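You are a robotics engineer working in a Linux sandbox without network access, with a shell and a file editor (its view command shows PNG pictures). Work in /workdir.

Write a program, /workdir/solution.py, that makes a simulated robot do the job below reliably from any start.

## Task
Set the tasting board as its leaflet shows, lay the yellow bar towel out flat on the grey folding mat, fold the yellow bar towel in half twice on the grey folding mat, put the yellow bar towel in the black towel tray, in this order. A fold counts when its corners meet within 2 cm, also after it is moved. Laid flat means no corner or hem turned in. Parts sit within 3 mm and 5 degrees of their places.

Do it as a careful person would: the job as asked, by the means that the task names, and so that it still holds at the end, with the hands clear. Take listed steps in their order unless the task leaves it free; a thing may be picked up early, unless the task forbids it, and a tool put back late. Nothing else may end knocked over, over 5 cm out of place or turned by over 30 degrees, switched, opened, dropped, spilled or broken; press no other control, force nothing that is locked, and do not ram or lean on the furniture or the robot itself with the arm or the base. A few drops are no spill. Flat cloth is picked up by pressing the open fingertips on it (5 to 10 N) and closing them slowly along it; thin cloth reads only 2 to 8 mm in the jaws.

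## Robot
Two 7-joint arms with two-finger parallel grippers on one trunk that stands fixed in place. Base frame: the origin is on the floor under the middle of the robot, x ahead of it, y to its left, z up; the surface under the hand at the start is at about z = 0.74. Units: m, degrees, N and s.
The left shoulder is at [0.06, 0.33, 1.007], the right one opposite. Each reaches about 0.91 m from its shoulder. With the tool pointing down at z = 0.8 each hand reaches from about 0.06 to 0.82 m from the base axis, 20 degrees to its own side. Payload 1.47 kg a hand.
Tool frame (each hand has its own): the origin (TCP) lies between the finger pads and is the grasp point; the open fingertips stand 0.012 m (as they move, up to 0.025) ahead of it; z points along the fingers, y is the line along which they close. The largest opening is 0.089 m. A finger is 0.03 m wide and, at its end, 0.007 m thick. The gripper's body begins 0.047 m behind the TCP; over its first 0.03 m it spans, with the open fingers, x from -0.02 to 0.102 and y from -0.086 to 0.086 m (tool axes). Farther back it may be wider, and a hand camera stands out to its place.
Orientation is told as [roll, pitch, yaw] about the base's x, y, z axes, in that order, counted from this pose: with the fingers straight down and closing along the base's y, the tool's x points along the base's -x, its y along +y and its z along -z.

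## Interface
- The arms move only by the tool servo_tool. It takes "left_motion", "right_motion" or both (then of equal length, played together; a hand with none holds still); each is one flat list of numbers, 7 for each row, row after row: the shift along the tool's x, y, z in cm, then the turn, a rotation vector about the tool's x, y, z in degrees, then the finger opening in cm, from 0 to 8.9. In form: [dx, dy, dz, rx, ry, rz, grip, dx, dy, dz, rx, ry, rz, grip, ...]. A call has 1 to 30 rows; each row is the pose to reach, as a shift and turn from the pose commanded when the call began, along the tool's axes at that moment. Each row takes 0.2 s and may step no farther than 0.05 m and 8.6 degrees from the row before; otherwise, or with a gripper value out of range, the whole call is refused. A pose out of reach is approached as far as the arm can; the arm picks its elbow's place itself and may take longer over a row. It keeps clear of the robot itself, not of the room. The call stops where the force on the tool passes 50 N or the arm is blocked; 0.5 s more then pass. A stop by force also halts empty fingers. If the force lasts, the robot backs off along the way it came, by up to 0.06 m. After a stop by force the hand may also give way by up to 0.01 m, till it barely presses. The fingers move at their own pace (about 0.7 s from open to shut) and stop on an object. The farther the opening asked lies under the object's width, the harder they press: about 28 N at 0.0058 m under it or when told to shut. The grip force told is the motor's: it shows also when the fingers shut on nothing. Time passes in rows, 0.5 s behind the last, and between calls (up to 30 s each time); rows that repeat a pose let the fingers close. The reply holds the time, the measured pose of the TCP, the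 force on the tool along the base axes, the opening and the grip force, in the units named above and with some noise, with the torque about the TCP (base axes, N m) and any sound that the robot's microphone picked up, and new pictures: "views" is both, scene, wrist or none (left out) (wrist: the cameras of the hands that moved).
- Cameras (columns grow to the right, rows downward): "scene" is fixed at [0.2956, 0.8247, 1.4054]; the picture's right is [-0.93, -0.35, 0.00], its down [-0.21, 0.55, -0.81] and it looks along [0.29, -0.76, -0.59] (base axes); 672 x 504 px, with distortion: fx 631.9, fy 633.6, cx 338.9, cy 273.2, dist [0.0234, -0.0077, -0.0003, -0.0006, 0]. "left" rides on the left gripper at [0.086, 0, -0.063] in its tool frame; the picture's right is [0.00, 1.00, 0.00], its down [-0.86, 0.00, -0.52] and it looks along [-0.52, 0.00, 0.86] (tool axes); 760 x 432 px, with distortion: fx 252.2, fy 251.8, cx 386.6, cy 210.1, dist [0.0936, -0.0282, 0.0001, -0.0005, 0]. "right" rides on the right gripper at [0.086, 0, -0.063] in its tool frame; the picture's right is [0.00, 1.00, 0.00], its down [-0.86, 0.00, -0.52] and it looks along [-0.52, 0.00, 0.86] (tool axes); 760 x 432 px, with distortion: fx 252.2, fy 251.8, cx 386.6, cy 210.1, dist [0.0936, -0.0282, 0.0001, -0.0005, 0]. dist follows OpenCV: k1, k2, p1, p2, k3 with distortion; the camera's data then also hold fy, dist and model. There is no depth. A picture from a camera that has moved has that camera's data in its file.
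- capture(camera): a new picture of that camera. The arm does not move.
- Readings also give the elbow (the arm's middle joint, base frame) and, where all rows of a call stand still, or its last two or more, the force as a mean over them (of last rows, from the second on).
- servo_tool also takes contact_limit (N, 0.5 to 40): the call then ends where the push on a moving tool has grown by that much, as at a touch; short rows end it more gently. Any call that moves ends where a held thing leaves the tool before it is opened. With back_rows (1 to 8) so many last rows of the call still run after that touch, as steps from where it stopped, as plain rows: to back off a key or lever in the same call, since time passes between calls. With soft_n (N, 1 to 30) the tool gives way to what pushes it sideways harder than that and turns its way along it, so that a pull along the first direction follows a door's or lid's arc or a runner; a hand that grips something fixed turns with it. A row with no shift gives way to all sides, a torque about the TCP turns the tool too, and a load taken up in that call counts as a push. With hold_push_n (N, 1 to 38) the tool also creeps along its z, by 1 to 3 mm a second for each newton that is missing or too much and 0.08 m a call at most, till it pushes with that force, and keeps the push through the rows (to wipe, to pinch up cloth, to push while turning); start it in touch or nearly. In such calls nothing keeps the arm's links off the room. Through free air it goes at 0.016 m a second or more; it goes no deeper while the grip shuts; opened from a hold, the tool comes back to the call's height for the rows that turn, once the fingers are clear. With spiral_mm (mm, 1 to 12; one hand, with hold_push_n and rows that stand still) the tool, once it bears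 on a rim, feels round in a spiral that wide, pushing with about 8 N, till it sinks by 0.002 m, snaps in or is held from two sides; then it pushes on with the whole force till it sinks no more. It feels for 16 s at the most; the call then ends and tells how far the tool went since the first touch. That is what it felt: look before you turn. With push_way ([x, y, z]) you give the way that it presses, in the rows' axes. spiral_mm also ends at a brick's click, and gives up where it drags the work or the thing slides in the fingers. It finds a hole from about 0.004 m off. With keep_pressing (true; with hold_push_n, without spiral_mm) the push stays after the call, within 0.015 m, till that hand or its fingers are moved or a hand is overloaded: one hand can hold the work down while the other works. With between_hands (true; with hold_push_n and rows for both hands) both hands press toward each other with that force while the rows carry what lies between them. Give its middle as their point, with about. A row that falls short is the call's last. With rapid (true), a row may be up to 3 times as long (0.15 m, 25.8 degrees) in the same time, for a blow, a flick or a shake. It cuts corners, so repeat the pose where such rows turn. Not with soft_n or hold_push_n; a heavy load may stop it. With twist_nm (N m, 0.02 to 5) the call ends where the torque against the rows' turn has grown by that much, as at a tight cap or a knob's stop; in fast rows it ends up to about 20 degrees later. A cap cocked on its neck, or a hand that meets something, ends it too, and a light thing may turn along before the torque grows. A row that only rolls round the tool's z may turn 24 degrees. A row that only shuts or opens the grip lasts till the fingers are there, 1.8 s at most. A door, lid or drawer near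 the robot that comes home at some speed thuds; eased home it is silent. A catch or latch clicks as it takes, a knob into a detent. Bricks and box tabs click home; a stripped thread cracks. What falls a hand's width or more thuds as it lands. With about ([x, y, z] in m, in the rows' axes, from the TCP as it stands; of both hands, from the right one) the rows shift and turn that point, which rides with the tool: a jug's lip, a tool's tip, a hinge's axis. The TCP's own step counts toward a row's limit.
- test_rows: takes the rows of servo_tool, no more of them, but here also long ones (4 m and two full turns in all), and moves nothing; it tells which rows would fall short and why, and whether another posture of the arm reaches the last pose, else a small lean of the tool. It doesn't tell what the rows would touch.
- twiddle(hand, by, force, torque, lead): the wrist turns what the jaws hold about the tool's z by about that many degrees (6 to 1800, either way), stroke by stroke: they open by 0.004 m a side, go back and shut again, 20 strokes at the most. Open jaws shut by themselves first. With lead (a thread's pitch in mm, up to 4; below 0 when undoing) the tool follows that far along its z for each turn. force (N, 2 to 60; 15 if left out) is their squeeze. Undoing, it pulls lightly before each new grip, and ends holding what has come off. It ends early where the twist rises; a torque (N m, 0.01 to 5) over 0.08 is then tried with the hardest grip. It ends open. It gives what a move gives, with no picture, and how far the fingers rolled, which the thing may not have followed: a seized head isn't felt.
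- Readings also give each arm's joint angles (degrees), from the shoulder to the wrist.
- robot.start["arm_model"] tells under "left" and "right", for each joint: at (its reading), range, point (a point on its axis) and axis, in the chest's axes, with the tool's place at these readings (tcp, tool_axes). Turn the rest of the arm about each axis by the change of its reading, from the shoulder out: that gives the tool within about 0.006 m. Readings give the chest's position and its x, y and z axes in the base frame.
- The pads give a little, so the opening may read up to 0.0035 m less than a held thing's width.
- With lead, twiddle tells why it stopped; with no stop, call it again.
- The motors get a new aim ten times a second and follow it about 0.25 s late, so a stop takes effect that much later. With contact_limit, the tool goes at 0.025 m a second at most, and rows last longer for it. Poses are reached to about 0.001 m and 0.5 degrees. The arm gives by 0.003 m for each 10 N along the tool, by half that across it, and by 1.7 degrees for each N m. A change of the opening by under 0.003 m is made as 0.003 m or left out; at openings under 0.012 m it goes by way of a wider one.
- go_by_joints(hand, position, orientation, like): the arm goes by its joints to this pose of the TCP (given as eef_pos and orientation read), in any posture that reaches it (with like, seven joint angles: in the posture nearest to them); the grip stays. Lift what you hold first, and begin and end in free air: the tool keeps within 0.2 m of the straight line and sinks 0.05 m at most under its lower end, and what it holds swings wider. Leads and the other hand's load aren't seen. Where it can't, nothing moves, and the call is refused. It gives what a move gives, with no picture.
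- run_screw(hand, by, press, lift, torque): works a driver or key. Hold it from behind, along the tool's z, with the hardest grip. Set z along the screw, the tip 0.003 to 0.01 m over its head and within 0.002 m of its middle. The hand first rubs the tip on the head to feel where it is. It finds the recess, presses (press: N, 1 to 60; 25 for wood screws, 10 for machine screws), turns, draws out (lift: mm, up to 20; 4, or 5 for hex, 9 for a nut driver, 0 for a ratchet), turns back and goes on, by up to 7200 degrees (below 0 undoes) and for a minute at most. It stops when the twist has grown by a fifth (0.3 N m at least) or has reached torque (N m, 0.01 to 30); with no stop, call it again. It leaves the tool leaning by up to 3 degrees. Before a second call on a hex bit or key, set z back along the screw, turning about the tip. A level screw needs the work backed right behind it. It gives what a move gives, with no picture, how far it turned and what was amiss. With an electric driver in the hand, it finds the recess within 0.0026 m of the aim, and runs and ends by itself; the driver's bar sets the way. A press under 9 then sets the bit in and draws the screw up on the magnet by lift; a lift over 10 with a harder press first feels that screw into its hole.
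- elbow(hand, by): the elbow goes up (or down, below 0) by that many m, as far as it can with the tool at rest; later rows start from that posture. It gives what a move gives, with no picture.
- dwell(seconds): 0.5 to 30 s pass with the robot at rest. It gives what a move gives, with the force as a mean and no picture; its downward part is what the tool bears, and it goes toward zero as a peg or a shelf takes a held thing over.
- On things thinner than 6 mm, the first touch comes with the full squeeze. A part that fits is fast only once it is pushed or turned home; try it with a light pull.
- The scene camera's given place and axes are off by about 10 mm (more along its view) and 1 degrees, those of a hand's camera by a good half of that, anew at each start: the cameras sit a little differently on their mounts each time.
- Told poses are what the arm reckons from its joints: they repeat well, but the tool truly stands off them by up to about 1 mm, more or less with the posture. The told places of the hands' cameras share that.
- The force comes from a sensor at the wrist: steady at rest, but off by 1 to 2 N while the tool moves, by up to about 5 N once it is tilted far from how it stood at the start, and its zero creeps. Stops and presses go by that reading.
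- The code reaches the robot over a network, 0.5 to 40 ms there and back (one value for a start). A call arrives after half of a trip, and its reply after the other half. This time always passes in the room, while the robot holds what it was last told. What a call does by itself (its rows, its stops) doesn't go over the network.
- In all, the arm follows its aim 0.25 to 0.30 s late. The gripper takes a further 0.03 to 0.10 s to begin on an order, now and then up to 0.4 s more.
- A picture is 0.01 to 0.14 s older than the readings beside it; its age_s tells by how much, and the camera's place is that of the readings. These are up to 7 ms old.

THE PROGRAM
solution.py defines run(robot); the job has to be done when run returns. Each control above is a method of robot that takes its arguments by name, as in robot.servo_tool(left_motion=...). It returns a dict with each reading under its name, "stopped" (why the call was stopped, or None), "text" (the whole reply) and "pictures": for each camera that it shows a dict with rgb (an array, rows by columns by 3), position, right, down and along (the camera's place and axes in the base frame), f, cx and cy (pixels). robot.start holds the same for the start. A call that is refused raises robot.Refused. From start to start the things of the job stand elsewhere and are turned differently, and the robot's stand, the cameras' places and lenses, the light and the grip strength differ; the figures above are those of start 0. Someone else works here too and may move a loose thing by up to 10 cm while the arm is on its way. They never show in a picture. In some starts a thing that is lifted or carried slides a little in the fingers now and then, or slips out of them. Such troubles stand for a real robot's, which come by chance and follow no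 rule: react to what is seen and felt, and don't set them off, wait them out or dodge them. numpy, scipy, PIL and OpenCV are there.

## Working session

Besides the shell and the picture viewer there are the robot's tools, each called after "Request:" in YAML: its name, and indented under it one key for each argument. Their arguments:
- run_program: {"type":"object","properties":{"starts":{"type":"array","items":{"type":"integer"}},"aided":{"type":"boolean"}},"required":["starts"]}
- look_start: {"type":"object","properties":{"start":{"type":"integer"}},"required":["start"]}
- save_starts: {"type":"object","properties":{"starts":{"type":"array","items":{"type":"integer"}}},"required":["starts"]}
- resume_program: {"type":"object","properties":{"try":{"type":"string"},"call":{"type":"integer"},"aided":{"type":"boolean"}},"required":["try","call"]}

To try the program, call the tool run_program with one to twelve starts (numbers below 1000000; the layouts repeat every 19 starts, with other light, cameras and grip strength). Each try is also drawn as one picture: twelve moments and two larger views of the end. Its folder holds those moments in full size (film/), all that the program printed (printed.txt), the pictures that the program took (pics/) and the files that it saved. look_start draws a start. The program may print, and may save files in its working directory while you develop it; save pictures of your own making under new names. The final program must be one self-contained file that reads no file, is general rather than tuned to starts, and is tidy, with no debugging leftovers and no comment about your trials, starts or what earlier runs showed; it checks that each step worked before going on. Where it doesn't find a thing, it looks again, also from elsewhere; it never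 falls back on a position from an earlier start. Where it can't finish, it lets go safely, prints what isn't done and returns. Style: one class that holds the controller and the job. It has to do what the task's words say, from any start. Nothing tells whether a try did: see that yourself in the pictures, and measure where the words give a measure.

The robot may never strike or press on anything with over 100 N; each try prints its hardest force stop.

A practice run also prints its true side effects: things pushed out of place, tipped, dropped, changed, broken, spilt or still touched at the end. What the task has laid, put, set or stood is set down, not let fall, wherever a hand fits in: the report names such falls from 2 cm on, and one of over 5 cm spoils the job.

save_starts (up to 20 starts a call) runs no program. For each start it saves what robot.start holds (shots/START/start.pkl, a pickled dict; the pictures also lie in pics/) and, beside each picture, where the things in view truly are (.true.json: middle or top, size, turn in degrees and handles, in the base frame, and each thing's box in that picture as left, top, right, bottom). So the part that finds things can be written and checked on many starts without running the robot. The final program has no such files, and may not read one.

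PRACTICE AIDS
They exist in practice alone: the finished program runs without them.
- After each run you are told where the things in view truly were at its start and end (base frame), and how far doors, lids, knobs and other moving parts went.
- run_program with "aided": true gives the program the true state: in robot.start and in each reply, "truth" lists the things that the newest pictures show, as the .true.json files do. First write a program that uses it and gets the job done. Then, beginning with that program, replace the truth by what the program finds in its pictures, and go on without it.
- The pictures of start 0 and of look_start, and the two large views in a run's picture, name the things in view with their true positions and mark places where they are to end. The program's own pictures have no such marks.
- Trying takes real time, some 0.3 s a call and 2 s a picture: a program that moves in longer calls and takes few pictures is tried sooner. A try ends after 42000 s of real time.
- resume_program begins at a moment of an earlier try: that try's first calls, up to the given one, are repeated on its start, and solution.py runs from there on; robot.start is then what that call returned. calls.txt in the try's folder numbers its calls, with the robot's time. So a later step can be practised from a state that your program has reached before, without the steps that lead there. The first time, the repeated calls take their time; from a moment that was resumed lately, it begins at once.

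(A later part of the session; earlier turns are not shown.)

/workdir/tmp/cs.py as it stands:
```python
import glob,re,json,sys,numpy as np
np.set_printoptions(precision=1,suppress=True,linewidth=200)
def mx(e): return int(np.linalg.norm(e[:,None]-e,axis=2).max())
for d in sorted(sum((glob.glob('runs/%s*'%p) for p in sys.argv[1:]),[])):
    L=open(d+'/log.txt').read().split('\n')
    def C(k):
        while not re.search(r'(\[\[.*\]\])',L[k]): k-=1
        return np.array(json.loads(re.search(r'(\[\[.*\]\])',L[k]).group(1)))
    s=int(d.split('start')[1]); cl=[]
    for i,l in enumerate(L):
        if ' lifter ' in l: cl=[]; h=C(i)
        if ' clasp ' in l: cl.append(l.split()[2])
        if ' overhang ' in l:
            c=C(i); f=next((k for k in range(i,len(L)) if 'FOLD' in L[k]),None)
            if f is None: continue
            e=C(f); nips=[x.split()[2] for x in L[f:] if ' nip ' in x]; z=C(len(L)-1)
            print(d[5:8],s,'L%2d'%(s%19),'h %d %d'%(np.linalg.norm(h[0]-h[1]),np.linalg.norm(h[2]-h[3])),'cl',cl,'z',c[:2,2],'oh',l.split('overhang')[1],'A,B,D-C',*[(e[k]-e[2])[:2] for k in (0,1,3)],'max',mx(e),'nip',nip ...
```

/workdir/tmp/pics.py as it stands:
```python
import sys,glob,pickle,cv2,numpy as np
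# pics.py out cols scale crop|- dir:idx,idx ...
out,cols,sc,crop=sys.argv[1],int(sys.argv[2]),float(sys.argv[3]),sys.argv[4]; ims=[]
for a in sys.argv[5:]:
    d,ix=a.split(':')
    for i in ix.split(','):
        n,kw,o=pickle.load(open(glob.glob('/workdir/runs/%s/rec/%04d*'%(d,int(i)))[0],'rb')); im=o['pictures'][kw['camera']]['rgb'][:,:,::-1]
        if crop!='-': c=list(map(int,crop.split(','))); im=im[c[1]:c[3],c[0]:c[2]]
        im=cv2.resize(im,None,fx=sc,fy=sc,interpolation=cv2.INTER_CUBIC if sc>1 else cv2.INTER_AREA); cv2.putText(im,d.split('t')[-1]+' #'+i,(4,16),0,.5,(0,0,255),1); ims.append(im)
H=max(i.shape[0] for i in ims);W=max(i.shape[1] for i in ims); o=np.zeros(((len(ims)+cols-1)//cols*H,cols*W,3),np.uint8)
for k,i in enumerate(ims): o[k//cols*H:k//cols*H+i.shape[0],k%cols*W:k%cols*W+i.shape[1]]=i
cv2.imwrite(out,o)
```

Request:
run_program:
  starts: [532,533,534,535,536,537,538,539,540,546,547,548]
  aided: true

```text
start 532: the program ran to its end; ended at 478 s after 212 calls; force stops 0; side effects: none; picture: runs/183_start532/film.png
truly, at the start (base frame, m): tasting board middle [0.52, 0.165, 0.752], turned -94.0 degrees; orange tasting cup middle [0.397, 0.114, 0.766], turned 87.0 degrees; orange name sign middle [0.336, 0.132, 0.78], turned -95.0 degrees; green tasting cup middle [0.402, 0.278, 0.766], turned 32.0 degrees; green name sign middle [0.297, 0.345, 0.78], turned 101.0 degrees; purple tasting cup middle [0.405, 0.195, 0.766], turned 90.0 degrees; purple name sign middle [0.54, 0.342, 0.78], turned 102.0 degrees; cocoa shaker middle [0.329, 0.018, 0.769], turned 163.0 degrees; yellow bar towel middle [0.714, -0.174, 0.745], its own corners [[0.669, 0.013, 0.741], [0.736, -0.127, 0.743], [0.731, -0.258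, 0.744], [0.666, -0.054, 0.742]], 44% lying open; grey folding mat top [0.47, -0.25, 0.74], turned 90.0 degrees; black towel tray inside top [0.72, 0.205, 0.744], turned 90.0 degrees; black towel tray middle [0.72, 0.205, 0.752], turned -90.0 degrees
truly, at the end (base frame, m): tasting board middle [0.52, 0.165, 0.752], turned -94.0 degrees; orange tasting cup middle [0.397, 0.114, 0.766], turned 87.0 degrees; orange name sign middle [0.336, 0.132, 0.78], turned -95.0 degrees; green tasting cup middle [0.402, 0.278, 0.766], turned 32.0 degrees; green name sign middle [0.297, 0.345, 0.78], turned 101.0 degrees; purple tasting cup middle [0.405, 0.195, 0.766], turned 90.0 degrees; purple name sign middle [0.54, 0.342, 0.78], turned 102.0 degrees; cocoa shaker middle [0.329, 0.018, 0.769], turned 163.0 degrees; yellow bar towel middle [0.719, 0.213, 0.749], its own corners [[0.783, 0.313, 0.755], [0.784, 0.308, 0.748], [0.782, 0.309, 0.747], [0.784, 0.309, 0.745]], 27% lying open; grey folding mat top [0.47, -0.25, 0.74], turned 90.0 degrees; black towel tray inside top [0.72, 0.205, 0.744], turned 90.0 degrees; black towel tray middle [0.72, 0.205, 0.752], turned -90.0 degrees; orange t-shirt middle [0.46, -0.655, 0.749], its own corners (two of the hem, then the upper outer ends) [[0.488, -0.639, 0.748], [0.566, -0.561, 0.755], [0.54, -0.879, 0.741], [0.561, -0.588, 0.748]], the middle of its top edge [0.584, -0.624, 0.742], 46% lying open

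start 533: the program ran to its end; ended at 484 s after 217 calls; force stops 0; side effects: none; picture: runs/183_start533/film.png
truly, at the start (base frame, m): tasting board middle [0.486, 0.126, 0.752], turned -95.0 degrees; orange tasting cup middle [0.372, 0.125, 0.766], turned 72.0 degrees; orange name sign middle [0.267, 0.203, 0.78], turned -82.0 degrees; green tasting cup middle [0.36, 0.413, 0.766], turned -180.0 degrees; green name sign middle [0.286, 0.272, 0.78], turned -74.0 degrees; purple tasting cup middle [0.36, 0.227, 0.766], turned 176.0 degrees; purple name sign middle [0.366, 0.337, 0.78], turned 46.0 degrees; cocoa shaker middle [0.277, 0.09, 0.769], turned 9.0 degrees; yellow bar towel middle [0.683, -0.1, 0.744], its own corners [[0.646, 0.089, 0.741], [0.708, -0.055, 0.743], [0.695, -0.186, 0.744], [0.64, 0.023, 0.742]], 44% lying open; grey folding mat top [0.42, -0.2, 0.74], turned 90.0 degrees; black towel tray inside top [0.67, 0.255, 0.744], turned 90.0 degrees; black towel tray middle [0.67, 0.255, 0.752], turned -90.0 degrees
truly, at the end (base frame, m): tasting board middle [0.486, 0.152, 0.752], turned -95.0 degrees; orange tasting cup middle [0.372, 0.125, 0.766], turned 72.0 degrees; orange name sign middle [0.267, 0.203, 0.78], turned -82.0 degrees; green tasting cup middle [0.36, 0.413, 0.766], turned -180.0 degrees; green name sign middle [0.286, 0.272, 0.78], turned -74.0 degrees; purple tasting cup middle [0.36, 0.227, 0.766], turned 176.0 degrees; purple name sign middle [0.366, 0.337, 0.78], turned 46.0 degrees; cocoa shaker middle [0.277, 0.09, 0.769], turned 9.0 degrees; yellow bar towel middle [0.669, 0.264, 0.749], its own corners [[0.731, 0.362, 0.753], [0.732, 0.362, 0.747], [0.732, 0.362, 0.746], [0.733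, 0.359, 0.745]], 27% lying open; grey folding mat top [0.42, -0.2, 0.74], turned 90.0 degrees; black towel tray inside top [0.67, 0.255, 0.744], turned 90.0 degrees; orange t-shirt middle [0.41, -0.605, 0.749], its own corners (two of the hem, then the upper outer ends) [[0.438, -0.59, 0.748], [0.516, -0.511, 0.755], [0.49, -0.83, 0.741], [0.511, -0.538, 0.748]], the middle of its top edge [0.534, -0.575, 0.742], 46% lying open; black towel tray middle [0.67, 0.255, 0.752], turned -90.0 degrees; leaflet middle [0.924, 0.2, 0.873], turned -89.0 degrees

start 534: the program ran to its end; ended at 457 s after 205 calls; force stops 0; side effects: none; picture: runs/183_start534/film.png
truly, at the start (base frame, m): tasting board middle [0.488, 0.146, 0.752], turned -96.0 degrees; orange tasting cup middle [0.368, 0.069, 0.766], turned -131.0 degrees; orange name sign middle [0.263, 0.222, 0.78], turned -123.0 degrees; green tasting cup middle [0.342, 0.333, 0.766], turned 78.0 degrees; green name sign middle [0.269, 0.316, 0.78], turned -75.0 degrees; purple tasting cup middle [0.342, 0.199, 0.766], turned -59.0 degrees; purple name sign middle [0.36, 0.393, 0.78], turned 179.0 degrees; cocoa shaker middle [0.28, 0.079, 0.769], turned 144.0 degrees; yellow bar towel middle [0.654, -0.14, 0.744], its own corners [[0.624, 0.05, 0.741], [0.678, -0.093, 0.743], [0.664, -0.226, 0.744], [0.616, -0.016, 0.742]], 44% lying open; grey folding mat top [0.42, -0.2, 0.74], turned 90.0 degrees; black towel tray inside top [0.67, 0.255, 0.744], turned 90.0 degrees; black towel tray middle [0.67, 0.255, 0.752], turned -90.0 degrees
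truly, at the end (base frame, m): tasting board middle [0.488, 0.146, 0.752], turned -96.0 degrees; orange tasting cup middle [0.368, 0.069, 0.766], turned -131.0 degrees; orange name sign middle [0.263, 0.222, 0.78], turned -123.0 degrees; green tasting cup middle [0.342, 0.333, 0.766], turned 78.0 degrees; green name sign middle [0.269, 0.316, 0.78], turned -75.0 degrees; purple tasting cup middle [0.342, 0.199, 0.766], turned -59.0 degrees; purple name sign middle [0.36, 0.393, 0.78], turned 179.0 degrees; cocoa shaker middle [0.28, 0.079, 0.769], turned 144.0 degrees; yellow bar towel middle [0.669, 0.265, 0.749], its own corners [[0.734, 0.363, 0.751], [0.736, 0.363, 0.746], [0.732, 0.362, 0.746], [0.732, 0.358, 0.745]], 27% lying open; grey folding mat top [0.42, -0.2, 0.74], turned 90.0 degrees; black towel tray inside top [0.67, 0.255, 0.744], turned 90.0 degrees; orange t-shirt middle [0.41, -0.605, 0.749], its own corners (two of the hem, then the upper outer ends) [[0.438, -0.59, 0.748], [0.516, -0.511, 0.755], [0.49, -0.83, 0.741], [0.511, -0.538, 0.748]], the middle of its top edge [0.534, -0.575, 0.742], 46% lying open; black towel tray middle [0.67, 0.255, 0.752], turned -90.0 degrees

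start 535: the program ran to its end; ended at 425 s after 191 calls; force stops 0; side effects: none; picture: runs/183_start535/film.png
truly, at the start (base frame, m): tasting board middle [0.471, 0.235, 0.752], turned -89.0 degrees; orange tasting cup middle [0.348, 0.096, 0.766], turned -114.0 degrees; orange name sign middle [0.29, 0.218, 0.78], turned -66.0 degrees; green tasting cup middle [0.356, 0.356, 0.766], turned -153.0 degrees; green name sign middle [0.263, 0.101, 0.78], turned -81.0 degrees; purple tasting cup middle [0.363, 0.274, 0.766], turned 71.0 degrees; purple name sign middle [0.356, 0.208, 0.78], turned -173.0 degrees; cocoa shaker middle [0.347, 0.162, 0.769], turned -97.0 degrees; yellow bar towel middle [0.669, -0.117, 0.744], its own corners [[0.645, 0.074, 0.741], [0.698, -0.072, 0.743], [0.678, -0.202, 0.743], [0.635, 0.007, 0.742]], 43% lying open; grey folding mat top [0.42, -0.2, 0.74], turned 90.0 degrees; black towel tray inside top [0.67, 0.255, 0.744], turned 90.0 degrees; black towel tray middle [0.67, 0.255, 0.752], turned -90.0 degrees
truly, at the end (base frame, m): tasting board middle [0.471, 0.235, 0.752], turned -89.0 degrees; orange tasting cup middle [0.348, 0.096, 0.766], turned -114.0 degrees; orange name sign middle [0.29, 0.218, 0.78], turned -66.0 degrees; green tasting cup middle [0.356, 0.356, 0.766], turned -153.0 degrees; green name sign middle [0.263, 0.101, 0.78], turned -81.0 degrees; purple tasting cup middle [0.363, 0.274, 0.766], turned 71.0 degrees; purple name sign middle [0.356, 0.208, 0.78], turned -173.0 degrees; cocoa shaker middle [0.347, 0.162, 0.769], turned -97.0 degrees; yellow bar towel middle [0.668, 0.264, 0.749], its own corners [[0.731, 0.363, 0.754], [0.734, 0.356, 0.755], [0.727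, 0.364, 0.747], [0.726, 0.362, 0.745]], 27% lying open; grey folding mat top [0.42, -0.2, 0.74], turned 90.0 degrees; black towel tray inside top [0.67, 0.255, 0.744], turned 90.0 degrees; orange t-shirt middle [0.41, -0.605, 0.749], its own corners (two of the hem, then the upper outer ends) [[0.438, -0.589, 0.748], [0.516, -0.511, 0.755], [0.49, -0.829, 0.741], [0.511, -0.538, 0.748]], the middle of its top edge [0.534, -0.574, 0.742], 46% lying open; black towel tray middle [0.67, 0.255, 0.752], turned -90.0 degrees

start 536: the program ran to its end; ended at 440 s after 202 calls; force stops 0; side effects: none; picture: runs/183_start536/film.png
truly, at the start (base frame, m): tasting board middle [0.545, 0.254, 0.752], turned -91.0 degrees; orange tasting cup middle [0.428, 0.137, 0.766], turned 104.0 degrees; orange name sign middle [0.337, 0.277, 0.78], turned -70.0 degrees; green tasting cup middle [0.415, 0.376, 0.766], turned -69.0 degrees; green name sign middle [0.43, 0.064, 0.78], turned -18.0 degrees; purple tasting cup middle [0.448, 0.215, 0.766], turned 86.0 degrees; purple name sign middle [0.389, 0.293, 0.78], turned 67.0 degrees; cocoa shaker middle [0.351, 0.099, 0.769], turned -8.0 degrees; yellow bar towel middle [0.739, -0.107, 0.744], its own corners [[0.697, 0.081, 0.741], [0.761, -0.061, 0.743], [0.754, -0.193, 0.744], [0.694, 0.014, 0.742]], 44% lying open; grey folding mat top [0.47, -0.2, 0.74], turned 90.0 degrees; black towel tray inside top [0.72, 0.255, 0.744], turned 90.0 degrees; black towel tray middle [0.72, 0.255, 0.752], turned -90.0 degrees
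truly, at the end (base frame, m): tasting board middle [0.545, 0.254, 0.752], turned -91.0 degrees; orange tasting cup middle [0.428, 0.137, 0.766], turned 104.0 degrees; orange name sign middle [0.337, 0.277, 0.78], turned -70.0 degrees; green tasting cup middle [0.415, 0.376, 0.766], turned -69.0 degrees; green name sign middle [0.43, 0.064, 0.78], turned -18.0 degrees; purple tasting cup middle [0.448, 0.215, 0.766], turned 86.0 degrees; purple name sign middle [0.389, 0.293, 0.78], turned 67.0 degrees; cocoa shaker middle [0.351, 0.099, 0.769], turned -8.0 degrees; yellow bar towel middle [0.719, 0.268, 0.749], its own corners [[0.792, 0.362, 0.75], [0.792, 0.36, 0.745], [0.787, 0.358, 0.746], [0.789, 0.356, 0.746]], 27% lying open; grey folding mat top [0.47, -0.2, 0.74], turned 90.0 degrees; black towel tray inside top [0.72, 0.255, 0.744], turned 90.0 degrees; black towel tray middle [0.72, 0.255, 0.752], turned -90.0 degrees; orange t-shirt middle [0.46, -0.605, 0.749], its own corners (two of the hem, then the upper outer ends) [[0.488, -0.589, 0.748], [0.566, -0.511, 0.755], [0.54, -0.829, 0.741], [0.561, -0.538, 0.748]], the middle of its top edge [0.584, -0.574, 0.742], 46% lying open

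start 537: the program ran to its end; ended at 464 s after 210 calls; force stops 0; side effects: none; picture: runs/183_start537/film.png
truly, at the start (base frame, m): tasting board middle [0.421, 0.146, 0.752], turned -84.0 degrees; orange tasting cup middle [0.258, 0.206, 0.766], turned 91.0 degrees; orange name sign middle [0.282, 0.427, 0.78], turned -8.0 degrees; green tasting cup middle [0.234, 0.364, 0.766], turned -144.0 degrees; green name sign middle [0.314, 0.289, 0.78], turned 112.0 degrees; purple tasting cup middle [0.261, 0.136, 0.766], turned 3.0 degrees; purple name sign middle [0.318, 0.133, 0.78], turned -104.0 degrees; cocoa shaker middle [0.342, 0.428, 0.769], turned -96.0 degrees; yellow bar towel middle [0.634, -0.071, 0.744], its own corners [[0.592, 0.116, 0.741], [0.657, -0.024, 0.743], [0.652, -0.153, 0.743], [0.588, 0.05, 0.742]], 44% lying open; grey folding mat top [0.37, -0.15, 0.74], turned 90.0 degrees; black towel tray inside top [0.62, 0.305, 0.744], turned 90.0 degrees; black towel tray middle [0.62, 0.305, 0.752], turned -90.0 degrees
truly, at the end (base frame, m): tasting board middle [0.413, 0.183, 0.752], turned -83.0 degrees; orange tasting cup middle [0.258, 0.206, 0.766], turned 91.0 degrees; orange name sign middle [0.282, 0.427, 0.78], turned -8.0 degrees; green tasting cup middle [0.234, 0.364, 0.766], turned -144.0 degrees; green name sign middle [0.314, 0.289, 0.78], turned 112.0 degrees; purple tasting cup middle [0.261, 0.136, 0.766], turned 3.0 degrees; purple name sign middle [0.318, 0.133, 0.78], turned -104.0 degrees; cocoa shaker middle [0.342, 0.428, 0.769], turned -96.0 degrees; yellow bar towel middle [0.62, 0.314, 0.749], its own corners [[0.68, 0.413, 0.752], [0.683, 0.412, 0.747], [0.684, 0.41, 0.746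], [0.686, 0.409, 0.745]], 27% lying open; grey folding mat top [0.37, -0.15, 0.74], turned 90.0 degrees; black towel tray inside top [0.62, 0.305, 0.744], turned 90.0 degrees; orange t-shirt middle [0.36, -0.555, 0.749], its own corners (two of the hem, then the upper outer ends) [[0.388, -0.539, 0.748], [0.466, -0.461, 0.755], [0.44, -0.779, 0.741], [0.461, -0.488, 0.748]], the middle of its top edge [0.484, -0.524, 0.742], 46% lying open; black towel tray middle [0.62, 0.305, 0.752], turned -90.0 degrees

start 538: the program ran to its end; ended at 457 s after 203 calls; force stops 0; side effects: none; picture: runs/183_start538/film.png
truly, at the start (base frame, m): tasting board middle [0.515, 0.138, 0.752], turned -86.0 degrees; orange tasting cup middle [0.405, 0.16, 0.766], turned 90.0 degrees; orange name sign middle [0.317, 0.201, 0.78], turned 88.0 degrees; green tasting cup middle [0.399, 0.271, 0.766], turned 36.0 degrees; green name sign middle [0.315, 0.119, 0.78], turned -28.0 degrees; purple tasting cup middle [0.337, 0.366, 0.766], turned 32.0 degrees; purple name sign middle [0.382, 0.072, 0.78], turned 135.0 degrees; cocoa shaker middle [0.328, 0.055, 0.769], turned 174.0 degrees; yellow bar towel middle [0.711, -0.095, 0.744], its own corners [[0.67, 0.093, 0.741], [0.736, -0.049, 0.743], [0.727, -0.177, 0.743], [0.666, 0.026, 0.742]], 44% lying open; grey folding mat top [0.47, -0.2, 0.74], turned 90.0 degrees; black towel tray inside top [0.72, 0.255, 0.744], turned 90.0 degrees; black towel tray middle [0.72, 0.255, 0.752], turned -90.0 degrees
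truly, at the end (base frame, m): tasting board middle [0.515, 0.138, 0.752], turned -86.0 degrees; orange tasting cup middle [0.405, 0.16, 0.766], turned 90.0 degrees; orange name sign middle [0.317, 0.201, 0.78], turned 88.0 degrees; green tasting cup middle [0.399, 0.271, 0.766], turned 36.0 degrees; green name sign middle [0.315, 0.119, 0.78], turned -28.0 degrees; purple tasting cup middle [0.337, 0.366, 0.766], turned 32.0 degrees; purple name sign middle [0.382, 0.072, 0.78], turned 135.0 degrees; cocoa shaker middle [0.328, 0.055, 0.769], turned 174.0 degrees; yellow bar towel middle [0.721, 0.26, 0.75], its own corners [[0.777, 0.262, 0.753], [0.776, 0.287, 0.776], [0.772, 0.371, 0.748], [0.777, 0.359, 0.745]], 26% lying open; grey folding mat top [0.47, -0.2, 0.74], turned 90.0 degrees; black towel tray inside top [0.72, 0.255, 0.744], turned 90.0 degrees; black towel tray middle [0.72, 0.255, 0.752], turned -90.0 degrees; orange t-shirt middle [0.46, -0.605, 0.749], its own corners (two of the hem, then the upper outer ends) [[0.488, -0.589, 0.748], [0.566, -0.511, 0.755], [0.54, -0.829, 0.741], [0.561, -0.538, 0.748]], the middle of its top edge [0.584, -0.574, 0.742], 46% lying open

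start 539: the program ran to its end; ended at 437 s after 195 calls; force stops 0; side effects: none; picture: runs/183_start539/film.png
truly, at the start (base frame, m): tasting board middle [0.421, 0.279, 0.752], turned -91.0 degrees; orange tasting cup middle [0.309, 0.239, 0.766], turned 108.0 degrees; orange name sign middle [0.333, 0.335, 0.78], turned -93.0 degrees; green tasting cup middle [0.313, 0.411, 0.766], turned 69.0 degrees; green name sign middle [0.232, 0.25, 0.78], turned 50.0 degrees; purple tasting cup middle [0.257, 0.324, 0.766], turned 100.0 degrees; purple name sign middle [0.232, 0.141, 0.78], turned 171.0 degrees; cocoa shaker middle [0.306, 0.131, 0.769], turned -51.0 degrees; yellow bar towel middle [0.601, -0.068, 0.744], its own corners [[0.566, 0.121, 0.741], [0.628, -0.02, 0.743], [0.617, -0.151, 0.744], [0.56, 0.054, 0.742]], 44% lying open; grey folding mat top [0.37, -0.15, 0.74], turned 90.0 degrees; black towel tray inside top [0.62, 0.305, 0.744], turned 90.0 degrees; black towel tray middle [0.62, 0.305, 0.752], turned -90.0 degrees; valve rod middle [0.55, 0.75, 0.781], turned -90.0 degrees
truly, at the end (base frame, m): tasting board middle [0.421, 0.279, 0.752], turned -91.0 degrees; orange tasting cup middle [0.309, 0.239, 0.766], turned 108.0 degrees; orange name sign middle [0.333, 0.335, 0.78], turned -93.0 degrees; green tasting cup middle [0.313, 0.411, 0.766], turned 69.0 degrees; green name sign middle [0.232, 0.25, 0.78], turned 50.0 degrees; purple tasting cup middle [0.257, 0.324, 0.766], turned 100.0 degrees; purple name sign middle [0.232, 0.141, 0.78], turned 171.0 degrees; cocoa shaker middle [0.306, 0.131, 0.769], turned -51.0 degrees; yellow bar towel middle [0.62, 0.318, 0.749], its own corners [[0.678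, 0.417, 0.752], [0.682, 0.41, 0.753], [0.68, 0.42, 0.748], [0.682, 0.416, 0.745]], 26% lying open; grey folding mat top [0.37, -0.15, 0.74], turned 90.0 degrees; black towel tray inside top [0.62, 0.305, 0.744], turned 90.0 degrees; orange t-shirt middle [0.36, -0.555, 0.749], its own corners (two of the hem, then the upper outer ends) [[0.388, -0.54, 0.748], [0.466, -0.461, 0.755], [0.44, -0.78, 0.741], [0.461, -0.488, 0.748]], the middle of its top edge [0.484, -0.525, 0.742], 46% lying open; black towel tray middle [0.62, 0.305, 0.752], turned -90.0 degrees; leaflet middle [0.876, 0.247, 0.873], turned -92.0 degrees

start 540: the program ran to its end; ended at 526 s after 237 calls; force stops 0; side effects: none; picture: runs/183_start540/film.png
truly, at the start (base frame, m): tasting board middle [0.465, 0.11, 0.752], turned 91.0 degrees; orange tasting cup middle [0.345, 0.154, 0.766], turned 91.0 degrees; orange name sign middle [0.254, 0.303, 0.78], turned 66.0 degrees; green tasting cup middle [0.35, 0.36, 0.766], turned 62.0 degrees; green name sign middle [0.287, 0.183, 0.78], turned -108.0 degrees; purple tasting cup middle [0.352, 0.242, 0.766], turned 69.0 degrees; purple name sign middle [0.3, 0.071, 0.78], turned -131.0 degrees; cocoa shaker middle [0.363, 0.087, 0.769], turned 92.0 degrees; yellow bar towel middle [0.706, -0.099, 0.744], its own corners [[0.659, 0.087, 0.741], [0.73, -0.049, 0.743], [0.726, -0.18, 0.743], [0.657, 0.02, 0.742]], 44% lying open; grey folding mat top [0.42, -0.2, 0.74], turned 90.0 degrees; black towel tray inside top [0.67, 0.255, 0.744], turned 90.0 degrees; black towel tray middle [0.67, 0.255, 0.752], turned -90.0 degrees
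truly, at the end (base frame, m): tasting board middle [0.469, 0.153, 0.752], turned 88.0 degrees; orange tasting cup middle [0.345, 0.154, 0.766], turned 91.0 degrees; orange name sign middle [0.254, 0.303, 0.78], turned 66.0 degrees; green tasting cup middle [0.35, 0.36, 0.766], turned 62.0 degrees; green name sign middle [0.287, 0.183, 0.78], turned -108.0 degrees; purple tasting cup middle [0.352, 0.242, 0.766], turned 69.0 degrees; purple name sign middle [0.3, 0.071, 0.78], turned -131.0 degrees; cocoa shaker middle [0.363, 0.087, 0.769], turned 92.0 degrees; yellow bar towel middle [0.669, 0.261, 0.749], its own corners [[0.727, 0.361, 0.756], [0.728, 0.352, 0.755], [0.727, 0.363, 0.747], [0.731, 0.361, 0.745]], 27% lying open; grey folding mat top [0.42, -0.2, 0.74], turned 90.0 degrees; black towel tray inside top [0.67, 0.255, 0.744], turned 90.0 degrees; orange t-shirt middle [0.41, -0.605, 0.749], its own corners (two of the hem, then the upper outer ends) [[0.438, -0.589, 0.748], [0.516, -0.511, 0.755], [0.49, -0.829, 0.741], [0.511, -0.538, 0.748]], the middle of its top edge [0.534, -0.574, 0.742], 46% lying open; black towel tray middle [0.67, 0.255, 0.752], turned -90.0 degrees

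start 546: the program ran to its end; ended at 458 s after 203 calls; force stops 0; side effects: none; picture: runs/183_start546/film.png
truly, at the start (base frame, m): tasting board middle [0.489, 0.162, 0.752], turned -85.0 degrees; orange tasting cup middle [0.283, 0.397, 0.766], turned -84.0 degrees; orange name sign middle [0.321, 0.263, 0.78], turned 1.0 degrees; green tasting cup middle [0.29, 0.081, 0.766], turned 174.0 degrees; green name sign middle [0.362, 0.133, 0.78], turned 158.0 degrees; purple tasting cup middle [0.359, 0.21, 0.766], turned 85.0 degrees; purple name sign middle [0.273, 0.32, 0.78], turned -104.0 degrees; cocoa shaker middle [0.353, 0.076, 0.769], turned -56.0 degrees; yellow bar towel middle [0.676, -0.088, 0.744], its own corners [[0.638, 0.101, 0.741], [0.703, -0.044, 0.743], [0.692, -0.173, 0.743], [0.632, 0.033, 0.742]], 44% lying open; grey folding mat top [0.42, -0.2, 0.74], turned 90.0 degrees; black towel tray inside top [0.67, 0.255, 0.744], turned 90.0 degrees; black towel tray middle [0.67, 0.255, 0.752], turned -90.0 degrees
truly, at the end (base frame, m): tasting board middle [0.489, 0.162, 0.752], turned -85.0 degrees; orange tasting cup middle [0.283, 0.397, 0.766], turned -84.0 degrees; orange name sign middle [0.321, 0.263, 0.78], turned 1.0 degrees; green tasting cup middle [0.29, 0.081, 0.766], turned 174.0 degrees; green name sign middle [0.362, 0.133, 0.78], turned 158.0 degrees; purple tasting cup middle [0.359, 0.21, 0.766], turned 85.0 degrees; purple name sign middle [0.273, 0.32, 0.78], turned -104.0 degrees; cocoa shaker middle [0.353, 0.076, 0.769], turned -56.0 degrees; yellow bar towel middle [0.67, 0.263, 0.749], its own corners [[0.733, 0.36, 0.751], [0.735, 0.357, 0.748], [0.737, 0.358, 0.746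], [0.736, 0.358, 0.745]], 27% lying open; grey folding mat top [0.42, -0.2, 0.74], turned 90.0 degrees; black towel tray inside top [0.67, 0.255, 0.744], turned 90.0 degrees; orange t-shirt middle [0.41, -0.605, 0.749], its own corners (two of the hem, then the upper outer ends) [[0.438, -0.589, 0.748], [0.516, -0.511, 0.755], [0.49, -0.829, 0.741], [0.511, -0.538, 0.748]], the middle of its top edge [0.534, -0.574, 0.742], 46% lying open; black towel tray middle [0.67, 0.255, 0.752], turned -90.0 degrees

start 547: the program ran to its end; ended at 489 s after 218 calls; force stops 0; side effects: none; picture: runs/183_start547/film.png
truly, at the start (base frame, m): tasting board middle [0.427, 0.114, 0.752], turned 83.0 degrees; orange tasting cup middle [0.428, 0.308, 0.766], turned -7.0 degrees; orange name sign middle [0.234, 0.349, 0.78], turned -15.0 degrees; green tasting cup middle [0.41, 0.382, 0.766], turned -86.0 degrees; green name sign middle [0.223, 0.194, 0.78], turned -130.0 degrees; purple tasting cup middle [0.265, 0.286, 0.766], turned 77.0 degrees; purple name sign middle [0.267, 0.117, 0.78], turned 54.0 degrees; cocoa shaker middle [0.35, 0.406, 0.769], turned -18.0 degrees; yellow bar towel middle [0.656, -0.049, 0.744], its own corners [[0.609, 0.137, 0.741], [0.68, 0.001, 0.743], [0.676, -0.13, 0.743], [0.607, 0.07, 0.742]], 44% lying open; grey folding mat top [0.37, -0.15, 0.74], turned 90.0 degrees; black towel tray inside top [0.62, 0.305, 0.744], turned 90.0 degrees; black towel tray middle [0.62, 0.305, 0.752], turned -90.0 degrees
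truly, at the end (base frame, m): tasting board middle [0.438, 0.159, 0.752], turned 79.0 degrees; orange tasting cup middle [0.429, 0.313, 0.766], turned -8.0 degrees; orange name sign middle [0.234, 0.349, 0.78], turned -15.0 degrees; green tasting cup middle [0.41, 0.382, 0.766], turned -86.0 degrees; green name sign middle [0.223, 0.194, 0.78], turned -130.0 degrees; purple tasting cup middle [0.265, 0.286, 0.766], turned 77.0 degrees; purple name sign middle [0.267, 0.117, 0.78], turned 54.0 degrees; cocoa shaker middle [0.35, 0.406, 0.769], turned -18.0 degrees; yellow bar towel middle [0.619, 0.31, 0.749], its own corners [[0.676, 0.411, 0.757], [0.673, 0.407, 0.755], [0.676, 0.412, 0.747], [0.677, 0.407, 0.745]], 26% lying open; grey folding mat top [0.37, -0.15, 0.74], turned 90.0 degrees; black towel tray inside top [0.62, 0.305, 0.744], turned 90.0 degrees; orange t-shirt middle [0.36, -0.555, 0.749], its own corners (two of the hem, then the upper outer ends) [[0.388, -0.539, 0.748], [0.466, -0.461, 0.755], [0.44, -0.779, 0.741], [0.461, -0.488, 0.748]], the middle of its top edge [0.484, -0.524, 0.742], 46% lying open; black towel tray middle [0.62, 0.305, 0.752], turned -90.0 degrees

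start 548: the program ran to its end; ended at 433 s after 192 calls; force stops 0; side effects: none; picture: runs/183_start548/film.png
truly, at the start (base frame, m): tasting board middle [0.489, 0.273, 0.752], turned 92.0 degrees; orange tasting cup middle [0.264, 0.115, 0.766], turned -138.0 degrees; orange name sign middle [0.507, 0.086, 0.78], turned 172.0 degrees; green tasting cup middle [0.373, 0.264, 0.766], turned 33.0 degrees; green name sign middle [0.357, 0.387, 0.78], turned -99.0 degrees; purple tasting cup middle [0.281, 0.226, 0.766], turned -60.0 degrees; purple name sign middle [0.292, 0.314, 0.78], turned -128.0 degrees; cocoa shaker middle [0.372, 0.192, 0.769], turned 0.0 degrees; yellow bar towel middle [0.667, -0.129, 0.744], its own corners [[0.613, 0.055, 0.741], [0.685, -0.08, 0.743], [0.687, -0.212, 0.743], [0.612, -0.012, 0.742]], 44% lying open; grey folding mat top [0.42, -0.2, 0.74], turned 90.0 degrees; black towel tray inside top [0.67, 0.255, 0.744], turned 90.0 degrees; black towel tray middle [0.67, 0.255, 0.752], turned -90.0 degrees
truly, at the end (base frame, m): tasting board middle [0.489, 0.273, 0.752], turned 92.0 degrees; orange tasting cup middle [0.264, 0.115, 0.766], turned -138.0 degrees; orange name sign middle [0.507, 0.086, 0.78], turned 172.0 degrees; green tasting cup middle [0.373, 0.264, 0.766], turned 33.0 degrees; green name sign middle [0.357, 0.387, 0.78], turned -99.0 degrees; purple tasting cup middle [0.281, 0.226, 0.766], turned -60.0 degrees; purple name sign middle [0.292, 0.314, 0.78], turned -128.0 degrees; cocoa shaker middle [0.372, 0.192, 0.769], turned 0.0 degrees; yellow bar towel middle [0.67, 0.267, 0.749], its own corners [[0.739, 0.362, 0.757], [0.734, 0.359, 0.755], [0.739, 0.36,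 0.746], [0.736, 0.36, 0.745]], 27% lying open; grey folding mat top [0.42, -0.2, 0.74], turned 90.0 degrees; black towel tray inside top [0.67, 0.255, 0.744], turned 90.0 degrees; orange t-shirt middle [0.41, -0.605, 0.749], its own corners (two of the hem, then the upper outer ends) [[0.438, -0.589, 0.748], [0.516, -0.511, 0.755], [0.49, -0.829, 0.741], [0.511, -0.538, 0.748]], the middle of its top edge [0.534, -0.574, 0.742], 46% lying open; black towel tray middle [0.67, 0.255, 0.752], turned -90.0 degrees; leaflet middle [0.925, 0.198, 0.873], turned -89.0 degrees
```

```bash
cd /workdir; python tmp/cs.py 183 | cut -c1-200; for d in runs/183*; do echo $d; grep " S " $d/log.txt | sed 's/F \[.*//' | cut -c1-150; done | grep -v take_hems; tail -32 runs/183_start538/log.txt | cut -c1-170
```

```text
183 532 L 0 h 16 10 cl ['2.8'] z [952 943] oh  [ 7.5 25.5] A,B,D-C [-1  2] [-6 -5] [2 2] max 23 nip ['8.4', '8.0', '7.1'] end 10 [1 4] [ 2 -1] [2 0]
183 533 L 1 h 16 11 cl ['2.9'] z [954 947] oh  [12.5 27. ] A,B,D-C [-2 -2] [-6 -5] [-1 -2] max 13 nip ['8.1', '7.5'] end 8 [-1  0] [0 0] [ 1 -3]
183 534 L 2 h 12 11 cl ['2.9'] z [944 941] oh  [ 8. 20.] A,B,D-C [1 2] [ 5 -2] [ 2 -3] max 8 nip ['7.9', '8.4', '7.2'] end 8 [2 1] [4 1] [ 0 -4]
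183 535 L 3 h 12 13 cl ['2.9'] z [950 946] oh  [ 9.  26.5] A,B,D-C [-2  3] [-5 -2] [-2  2] max 11 nip ['7.2'] end 14 [ 4 -1] [ 7 -8] [-1 -2]
183 536 L 4 h 13 3 cl ['2.9'] z [945 944] oh  [ 8.  21.5] A,B,D-C [3 2] [ 5 -1] [4 2] max 6 nip ['8.1', '8.4', '7.5'] end 7 [5 4] [5 2] [ 2 -2]
183 537 L 5 h 12 12 cl ['2.9'] z [951 948] oh  [ 8. 23.] A,B,D-C [-3  0] [-3 -3] [0 1] max 12 nip ['7.9', '7.9', '7.2'] end 10 [-4  3] [-1  2] [ 2 -1]
183 538 L 6 h 12 9 cl ['2.9'] z [942 940] oh  [11.  22.5] A,B,D-C [2 4] [ 4 -6] [ 0 -3] max 11 nip ['6.5'] end 109 [   5 -109] [  4 -84] [  5 -12]
183 539 L 7 h 13 12 cl ['2.9'] z [947 944] oh  [ 9.5 23.5] A,B,D-C [-1 -2] [-2 -6] [3 0] max 11 nip ['8.0', '8.0', '8.0'] end 11 [-2 -3] [  2 -10] [ 2 -4]
183 540 L 8 h 9 10 cl ['2.7'] z [949 942] oh  [11. 24.] A,B,D-C [-1 -2] [-4 -8] [3 2] max 15 nip ['8.0', '7.2'] end 13 [ 0 -2] [  1 -11] [ 4 -2]
183 546 L14 h 11 3 cl ['2.8'] z [953 949] oh  [13.5 27.5] A,B,D-C [-2  3] [-1  0] [ 1 -1] max 7 nip ['6.9'] end 7 [-4  2] [-2 -1] [-1  0]
183 547 L15 h 15 3 cl ['2.3'] z [943 937] oh  [ 1.5 19. ] A,B,D-C [ 1 -6] [ -1 -11] [ 1 -3] max 12 nip ['7.6'] end 12 [ 0 -1] [-3 -5] [ 1 -5]
183 548 L16 h 10 3 cl ['2.7'] z [948 945] oh  [10.  26.5] A,B,D-C [-2  3] [-8 -4] [ 0 -1] max 13 nip ['7.1'] end 12 [0 2] [-5 -1] [-3  0]
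runs/183_start532
#192 S tow [780 337 796] al [-7  1  3  3] lat [-6 -1  1  4] z [77 59 52 35] max 44 w 6.9 54.7 
#196 S set_hems [783 343 783] al [-9  0  2  7] lat [-1  0 -1  1] z [60 45 42 24] max 39 w 50.0 54.7 
#212 S end [783 310 749] al [ 3 -2 -1 -1] lat [ 0 -1  1 -1] z [15  8  7  5] max 10 w 88.8 88.8 
runs/183_start533
#198 S tow [730 390 793] al [-3  2  3 -1] lat [-6  0  2  6] z [66 59 51 36] max 32 w 7.3 54.9 
#202 S set_hems [732 395 782] al [-3  1  0  2] lat [-1  0 -2  1] z [55 46 45 23] max 32 w 49.9 54.9 
#217 S end [732 361 748] al [ 1  1  1 -2] lat [ 1  0  0 -1] z [13  7  6  5] max 8 w 88.9 88.9 
runs/183_start534
#186 S tow [729 393 796] al [-4  0  2  3] lat [-8 -4  2 11] z [71 65 54 32] max 43 w 6.7 54.7 
#190 S set_hems [734 395 786] al [-6 -1  2  4] lat [-3 -2  0  3] z [58 52 46 28] max 32 w 49.7 54.7 
#205 S end [734 362 747] al [ 1  1  0 -4] lat [ 0 -2  2  2] z [11  6  6  5] max 8 w 88.3 88.8 
runs/183_start535
#172 S tow [720 395 798] al [-3  3  2 -1] lat [-14  -9   9  12] z [75 62 55 40] max 43 w 4.7 54.7 
#176 S set_hems [728 408 752] al [  9   4   1 -13] lat [-7 -9  6 10] z [17 18  7  6] max 29 w 49.7 54.7 
#191 S end [729 361 750] al [ 2 -5  3  1] lat [-2 -5  2  3] z [14 15  7  5] max 14 w 88.6 88.9 
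runs/183_start536
#182 S tow [781 393 795] al [-7  2  4  2] lat [-8 -4  5  8] z [68 58 48 45] max 29 w 6.7 54.8 
#186 S set_hems [785 394 785] al [-3  2  3 -2] lat [-6 -3  2  6] z [53 46 41 38] max 19 w 50.5 54.8 
#202 S end [790 359 747] al [ 3  1 -1 -3] lat [-2 -2  3  1] z [10  5  6  6] max 7 w 88.7 88.7 
runs/183_start537
#189 S tow [682 439 791] al [-2  1  3 -3] lat [-2  0  2  2] z [67 61 45 32] max 35 w 6.8 55.3 
#193 S set_hems [684 450 778] al [ 1  1  1 -2] lat [ 2  0 -1 -1] z [49 41 38 23] max 26 w 50.4 55.3 
#210 S end [683 411 748] al [ 2  1 -1 -2] lat [ 3  0 -1 -3] z [12  7  6  5] max 10 w 88.7 88.7 
runs/183_start538
#184 S tow [775 383 802] al [-20   4  13   5] lat [ 1 -5  4 -1] z [87 72 53 37] max 55 w 6.0 54.4 
#188 S set_hems [782 361 773] al [-34 -12   7  37] lat [-2 -1  2  1] z [12 35 54 30] max 73 w 49.9 54.4 
#203 S end [776 320 756] al [-58 -33  51  39] lat [-1  0  4 -1] z [13 36  8  5] max 109 w 88.8 88.3 
runs/183_start539
#174 S tow [680 438 790] al [-5 -7  9  3] lat [-4 -5  3  4] z [69 56 44 31] max 39 w 7.2 54.7 
#178 S set_hems [681 422 773] al [-41   5  18  18] lat [0 0 2 0] z [16 41 42 34] max 64 w 50.0 54.7 
#195 S end [680 416 750] al [ 1 -6  4  0] lat [ 2 -2  0 -2] z [12 13  8  5] max 11 w 88.7 88.7 
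runs/183_start540
#218 S tow [731 390 789] al [ -3 -10   8   5] lat [-5 -4  4  5] z [67 57 44 29] max 40 w 6.8 54.8 
#222 S set_hems [733 384 784] al [-13  -5  10   7] lat [-1 -1  2  1] z [54 41 43 36] max 26 w 50.4 54.8 
#237 S end [728 359 751] al [ 2 -7  4  2] lat [ 1  0  1 -3] z [16 15  7  5] max 13 w 88.8 88.8 
runs/183_start546
#184 S tow [729 395 792] al [-7  0  6  2] lat [-8 -3  1 11] z [69 54 43 41] max 35 w 6.0 54.5 
#188 S set_hems [731 396 784] al [-3  0  2  1] lat [-2 -1 -4  8] z [53 43 42 40] max 16 w 50.4 54.5 
#203 S end [735 358 748] al [ 2 -1  0  0] lat [ 2  0 -2 -1] z [11  8  6  5] max 7 w 88.8 88.3 
runs/183_start547
#197 S tow [679 437 798] al [-13  -5  10   9] lat [-7  0  2  4] z [76 65 48 42] max 41 w 6.9 54.8 
#201 S set_hems [682 451 780] al [ 2 -5  6 -4] lat [-4  2  1  0] z [48 47 33 32] max 17 w 50.5 54.8 
#218 S end [676 409 751] al [ 2 -2  3 -2] lat [ 0  3  0 -1] z [17 15  7  5] max 12 w 88.8 88.8 
runs/183_start548
#173 S tow [733 384 798] al [-9 -4  7  7] lat [-6 -1  0  6] z [73 66 50 43] max 36 w 6.3 54.8 
#177 S set_hems [733 388 783] al [-11  -6   9   9] lat [-2  2 -3  2] z [53 47 38 33] max 28 w 50.0 54.8 
#192 S end [737 360 751] al [ 2 -1  0  0] lat [-2  3 -2  1] z [17 15  6  5] max 12 w 88.8 88.8 
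  t255 flat? blunt [2.036 3.45  1.309 2.076] misfit [-1.947  0.048  2.035  1.707  7.19 ]
#122 look left [[327,-448,741],[597,-448,748],[603,-37,741],[335,-37,747]] top 749 open 0.99 d 270 268 411 411 495 487
#123 look right [[327,-448,741],[597,-448,748],[603,-37,741],[335,-37,747]] top 749 open 0.99 d 270 268 411 411 495 487
  t260 middles {'left': array([ 0.47 , -0.026]), 'right': array([ 0.462, -0.439])}
  t276 gather [2.4, 2.4]
#135 look right [[483,-448,744],[490,-439,749],[485,-32,750],[484,-35,741]] top 759 open 0.53 d 12 9 413 407 416 404
  t299 FOLD [-1.72  -0.152 -1.157 10.671  4.478]
#138 look left [[483,-448,744],[490,-439,749],[485,-32,750],[484,-35,741]] top 759 open 0.53 d 12 9 413 407 416 404
  t314 lifter 2.08 2.4
  t334 clasp 2.9
#155 look left [[470,-425,942],[486,-385,940],[483,-111,750],[483,-115,741]] top 950 open 0.37 d 43 9 369 333 368 335
  t354 goal [ 485.474 -112.148] 173.629
#157 look left [[470,-425,942],[486,-385,940],[483,-111,750],[483,-115,741]] top 950 open 0.37 d 43 9 369 333 368 335
  t358 overhang [11.  22.5]
#168 look right [[486,-106,750],[488,-116,750],[484,-110,743],[484,-113,741]] top 772 open 0.27 d 10 3 11 10 8 10
  t388 FOLD [-1.577 -3.223  6.044  1.103  3.202]
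  t388 in tray size [145.844 213.295] 285.48
#172 look left [[486,-106,750],[488,-116,750],[484,-110,743],[484,-113,741]] top 772 open 0.27 d 10 3 11 10 8 10
#174 look left [[486,-106,750],[488,-116,750],[484,-110,743],[484,-113,741]] top 772 open 0.27 d 10 3 11 10 8 10
  t408 nip 6.5
  t411 hems [ 425.974 -107.   ] 91.507 7.0 6.5
#180 S take_hems [ 474 -128  786] al [-17   6  10   0] lat [-2 -2  4 -1] z [72 56 32 23] max 51 w 6.5 54.4 F [-0.2 -0.9 -0.9] tray [0, 0]
  t426 towed 89.358 6.0
#184 S tow [775 383 802] al [-20   4  13   5] lat [ 1 -5  4 -1] z [87 72 53 37] max 55 w 6.0 54.4 F [-0.3 -0.8 -0.7] tray [0.72, 0.255]
#188 S set_hems [782 361 773] al [-34 -12   7  37] lat [-2 -1  2  1] z [12 35 54 30] max 73 w 49.9 54.4 F [0.  0.3 0.7] tray [0.72, 0.255]
#190 look left [[784,327,752],[783,349,775],[780,367,794],[781,398,770]] top 794 open 0.22 d 31 39 73 26 58 49
  t434 in tray size [145.337 204.893] 246.0
#192 look left [[784,327,752],[783,349,775],[780,367,794],[781,398,770]] top 794 open 0.22 d 31 39 73 26 58 49
#200 look left [[777,262,753],[776,287,776],[772,371,748],[777,359,745]] top 777 open 0.26 d 33 13 97 88 109 78
  t455 in tray size [145.523 218.004] 286.24
#202 look left [[777,262,753],[776,287,776],[772,371,748],[777,359,745]] top 777 open 0.26 d 33 13 97 88 109 78
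#203 S end [776 320 756] al [-58 -33  51  39] lat [-1  0  4 -1] z [13 36  8  5] max 109 w 88.8 88.3 F [-0.4  0.2 -0.5] tray [0.72, 0.255]
```

```bash
cd /workdir; python tmp/pics.py tmp/a.png 2 1.0 - 183_start538:190,202 183_start539:180,194 183_start535:178 183_start534:192 2>&1 | tail -2; grep -n "S take_hems\|S set_hems\| hems " runs/183_start53[89]/log.txt | cut -c1-140; grep -h "in tray" runs/183*/log.txt | awk '{printf "%s ", $0; if (NR%3==0) print ""}' | sed 's/in tray size//g'
```

```text
                                                                                                           ~~^^^^^^^^^^
KeyError: 'camera'
runs/183_start538/log.txt:68:  t411 hems [ 425.974 -107.   ] 91.507 7.0 6.5
runs/183_start538/log.txt:69:#180 S take_hems [ 474 -128  786] al [-17   6  10   0] lat [-2 -2  4 -1] z [72 56 32 23] max 51 w 6.5 54.4 F [-
runs/183_start538/log.txt:72:#188 S set_hems [782 361 773] al [-34 -12   7  37] lat [-2 -1  2  1] z [12 35 54 30] max 73 w 49.9 54.4 F [0.  
runs/183_start539/log.txt:65:  t391 hems [430.329 -38.995] 90.818 15.0 8.0
runs/183_start539/log.txt:66:#171 S take_hems [486 -55 782] al [-2 -7  7  2] lat [-3 -4  3  4] z [60 49 37 24] max 36 w 8.0 54.7 F [ 0.5 -0.
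runs/183_start539/log.txt:69:#178 S set_hems [681 422 773] al [-41   5  18  18] lat [0 0 2 0] z [16 41 42 34] max 64 w 50.0 54.7 F [ 0.4  0.
  t404  [145.831 216.746] 288.72   t456  [146. 206.] 269.88   t476  [144. 218.] 291.6 
  t415  [144.098 214.867] 281.36   t462  [150.013 204.834] 270.04   t482  [142.312 217.737] 291.08 
  t386  [142.223 216.589] 284.6   t435  [149.634 197.337] 261.56   t455  [144.437 214.95 ] 290.12 
  t358  [143.925 215.694] 284.44   t403  [148. 200.] 272.16   t423  [144.081 216.003] 288.88 
  t368  [144.013 215.35 ] 284.76   t417  [152.184 195.843] 260.88   t438  [144.62  216.451] 290.72 
  t393  [145.965 216.884] 284.84   t441  [148.33  197.498] 271.64   t462  [146.007 218.622] 292.4 
  t388  [145.844 213.295] 285.48   t434  [145.337 204.893] 246.0   t455  [145.523 218.004] 286.24 
  t367  [145.985 213.721] 285.48   t414  [146.438 186.779] 258.08   t435  [148.151 216.862] 293.8 
  t459  [144.139 215.251] 284.16   t505  [145.569 200.226] 261.92   t524  [144.634 214.018] 291.36 
  t390  [145.62  216.037] 284.12   t435  [148. 206.] 270.2   t456  [146. 218.] 294.84 
  t420  [143.906 218.267] 286.56   t465  [147.719 209.415] 271.6   t487  [146.423 216.075] 288.96 
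  t367  [141.6   217.504] 281.04   t412  [145.632 203.758] 268.88   t431  [144.347 217.487] 287.08 
```

View /workdir/tmp/a.png

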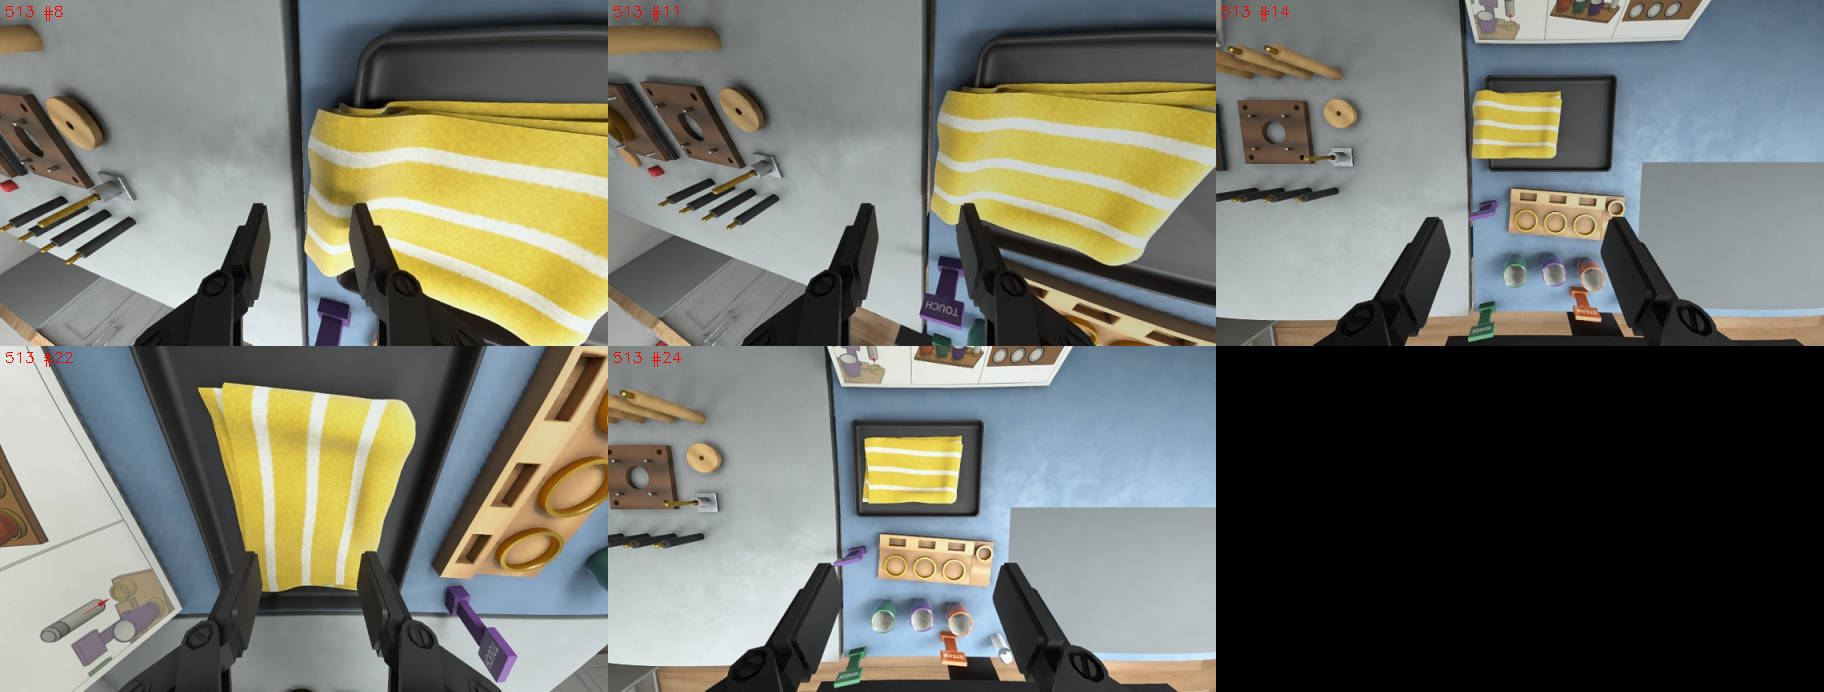

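```bash
cd /workdir; grep " look " runs/183_start539/log.txt | tail -4 | cut -c1-20; cat tmp/pics.py; python tmp/pics.py tmp/a.png 3 2.0 200,20,520,260 183_start538:190,202 183_start539:180,182 183_start535:178 183_start534:192 2>&1 | tail -2
```

```text
#181 look left [[681
#184 look left [[681
#192 look left [[678
#194 look left [[678
import sys,glob,pickle,cv2,numpy as np
# pics.py out cols scale crop|- dir:idx,idx ...
out,cols,sc,crop=sys.argv[1],int(sys.argv[2]),float(sys.argv[3]),sys.argv[4]; ims=[]
for a in sys.argv[5:]:
    d,ix=a.split(':')
    for i in ix.split(','):
        n,kw,o=pickle.load(open(glob.glob('/workdir/runs/%s/rec/%04d*'%(d,int(i)))[0],'rb')); im=o['pictures'][kw['camera']]['rgb'][:,:,::-1]
        if crop!='-': c=list(map(int,crop.split(','))); im=im[c[1]:c[3],c[0]:c[2]]
        im=cv2.resize(im,None,fx=sc,fy=sc,interpolation=cv2.INTER_CUBIC if sc>1 else cv2.INTER_AREA); cv2.putText(im,d.split('t')[-1]+' #'+i,(4,16),0,.5,(0,0,255),1); ims.append(im)
H=max(i.shape[0] for i in ims);W=max(i.shape[1] for i in ims); o=np.zeros(((len(ims)+cols-1)//cols*H,cols*W,3),np.uint8)
for k,i in enumerate(ims): o[k//cols*H:k//cols*H+i.shape[0],k%cols*W:k%cols*W+i.shape[1]]=i
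cv2.imwrite(out,o)
                                                                                                           ~~^^^^^^^^^^
KeyError: 'camera'
```

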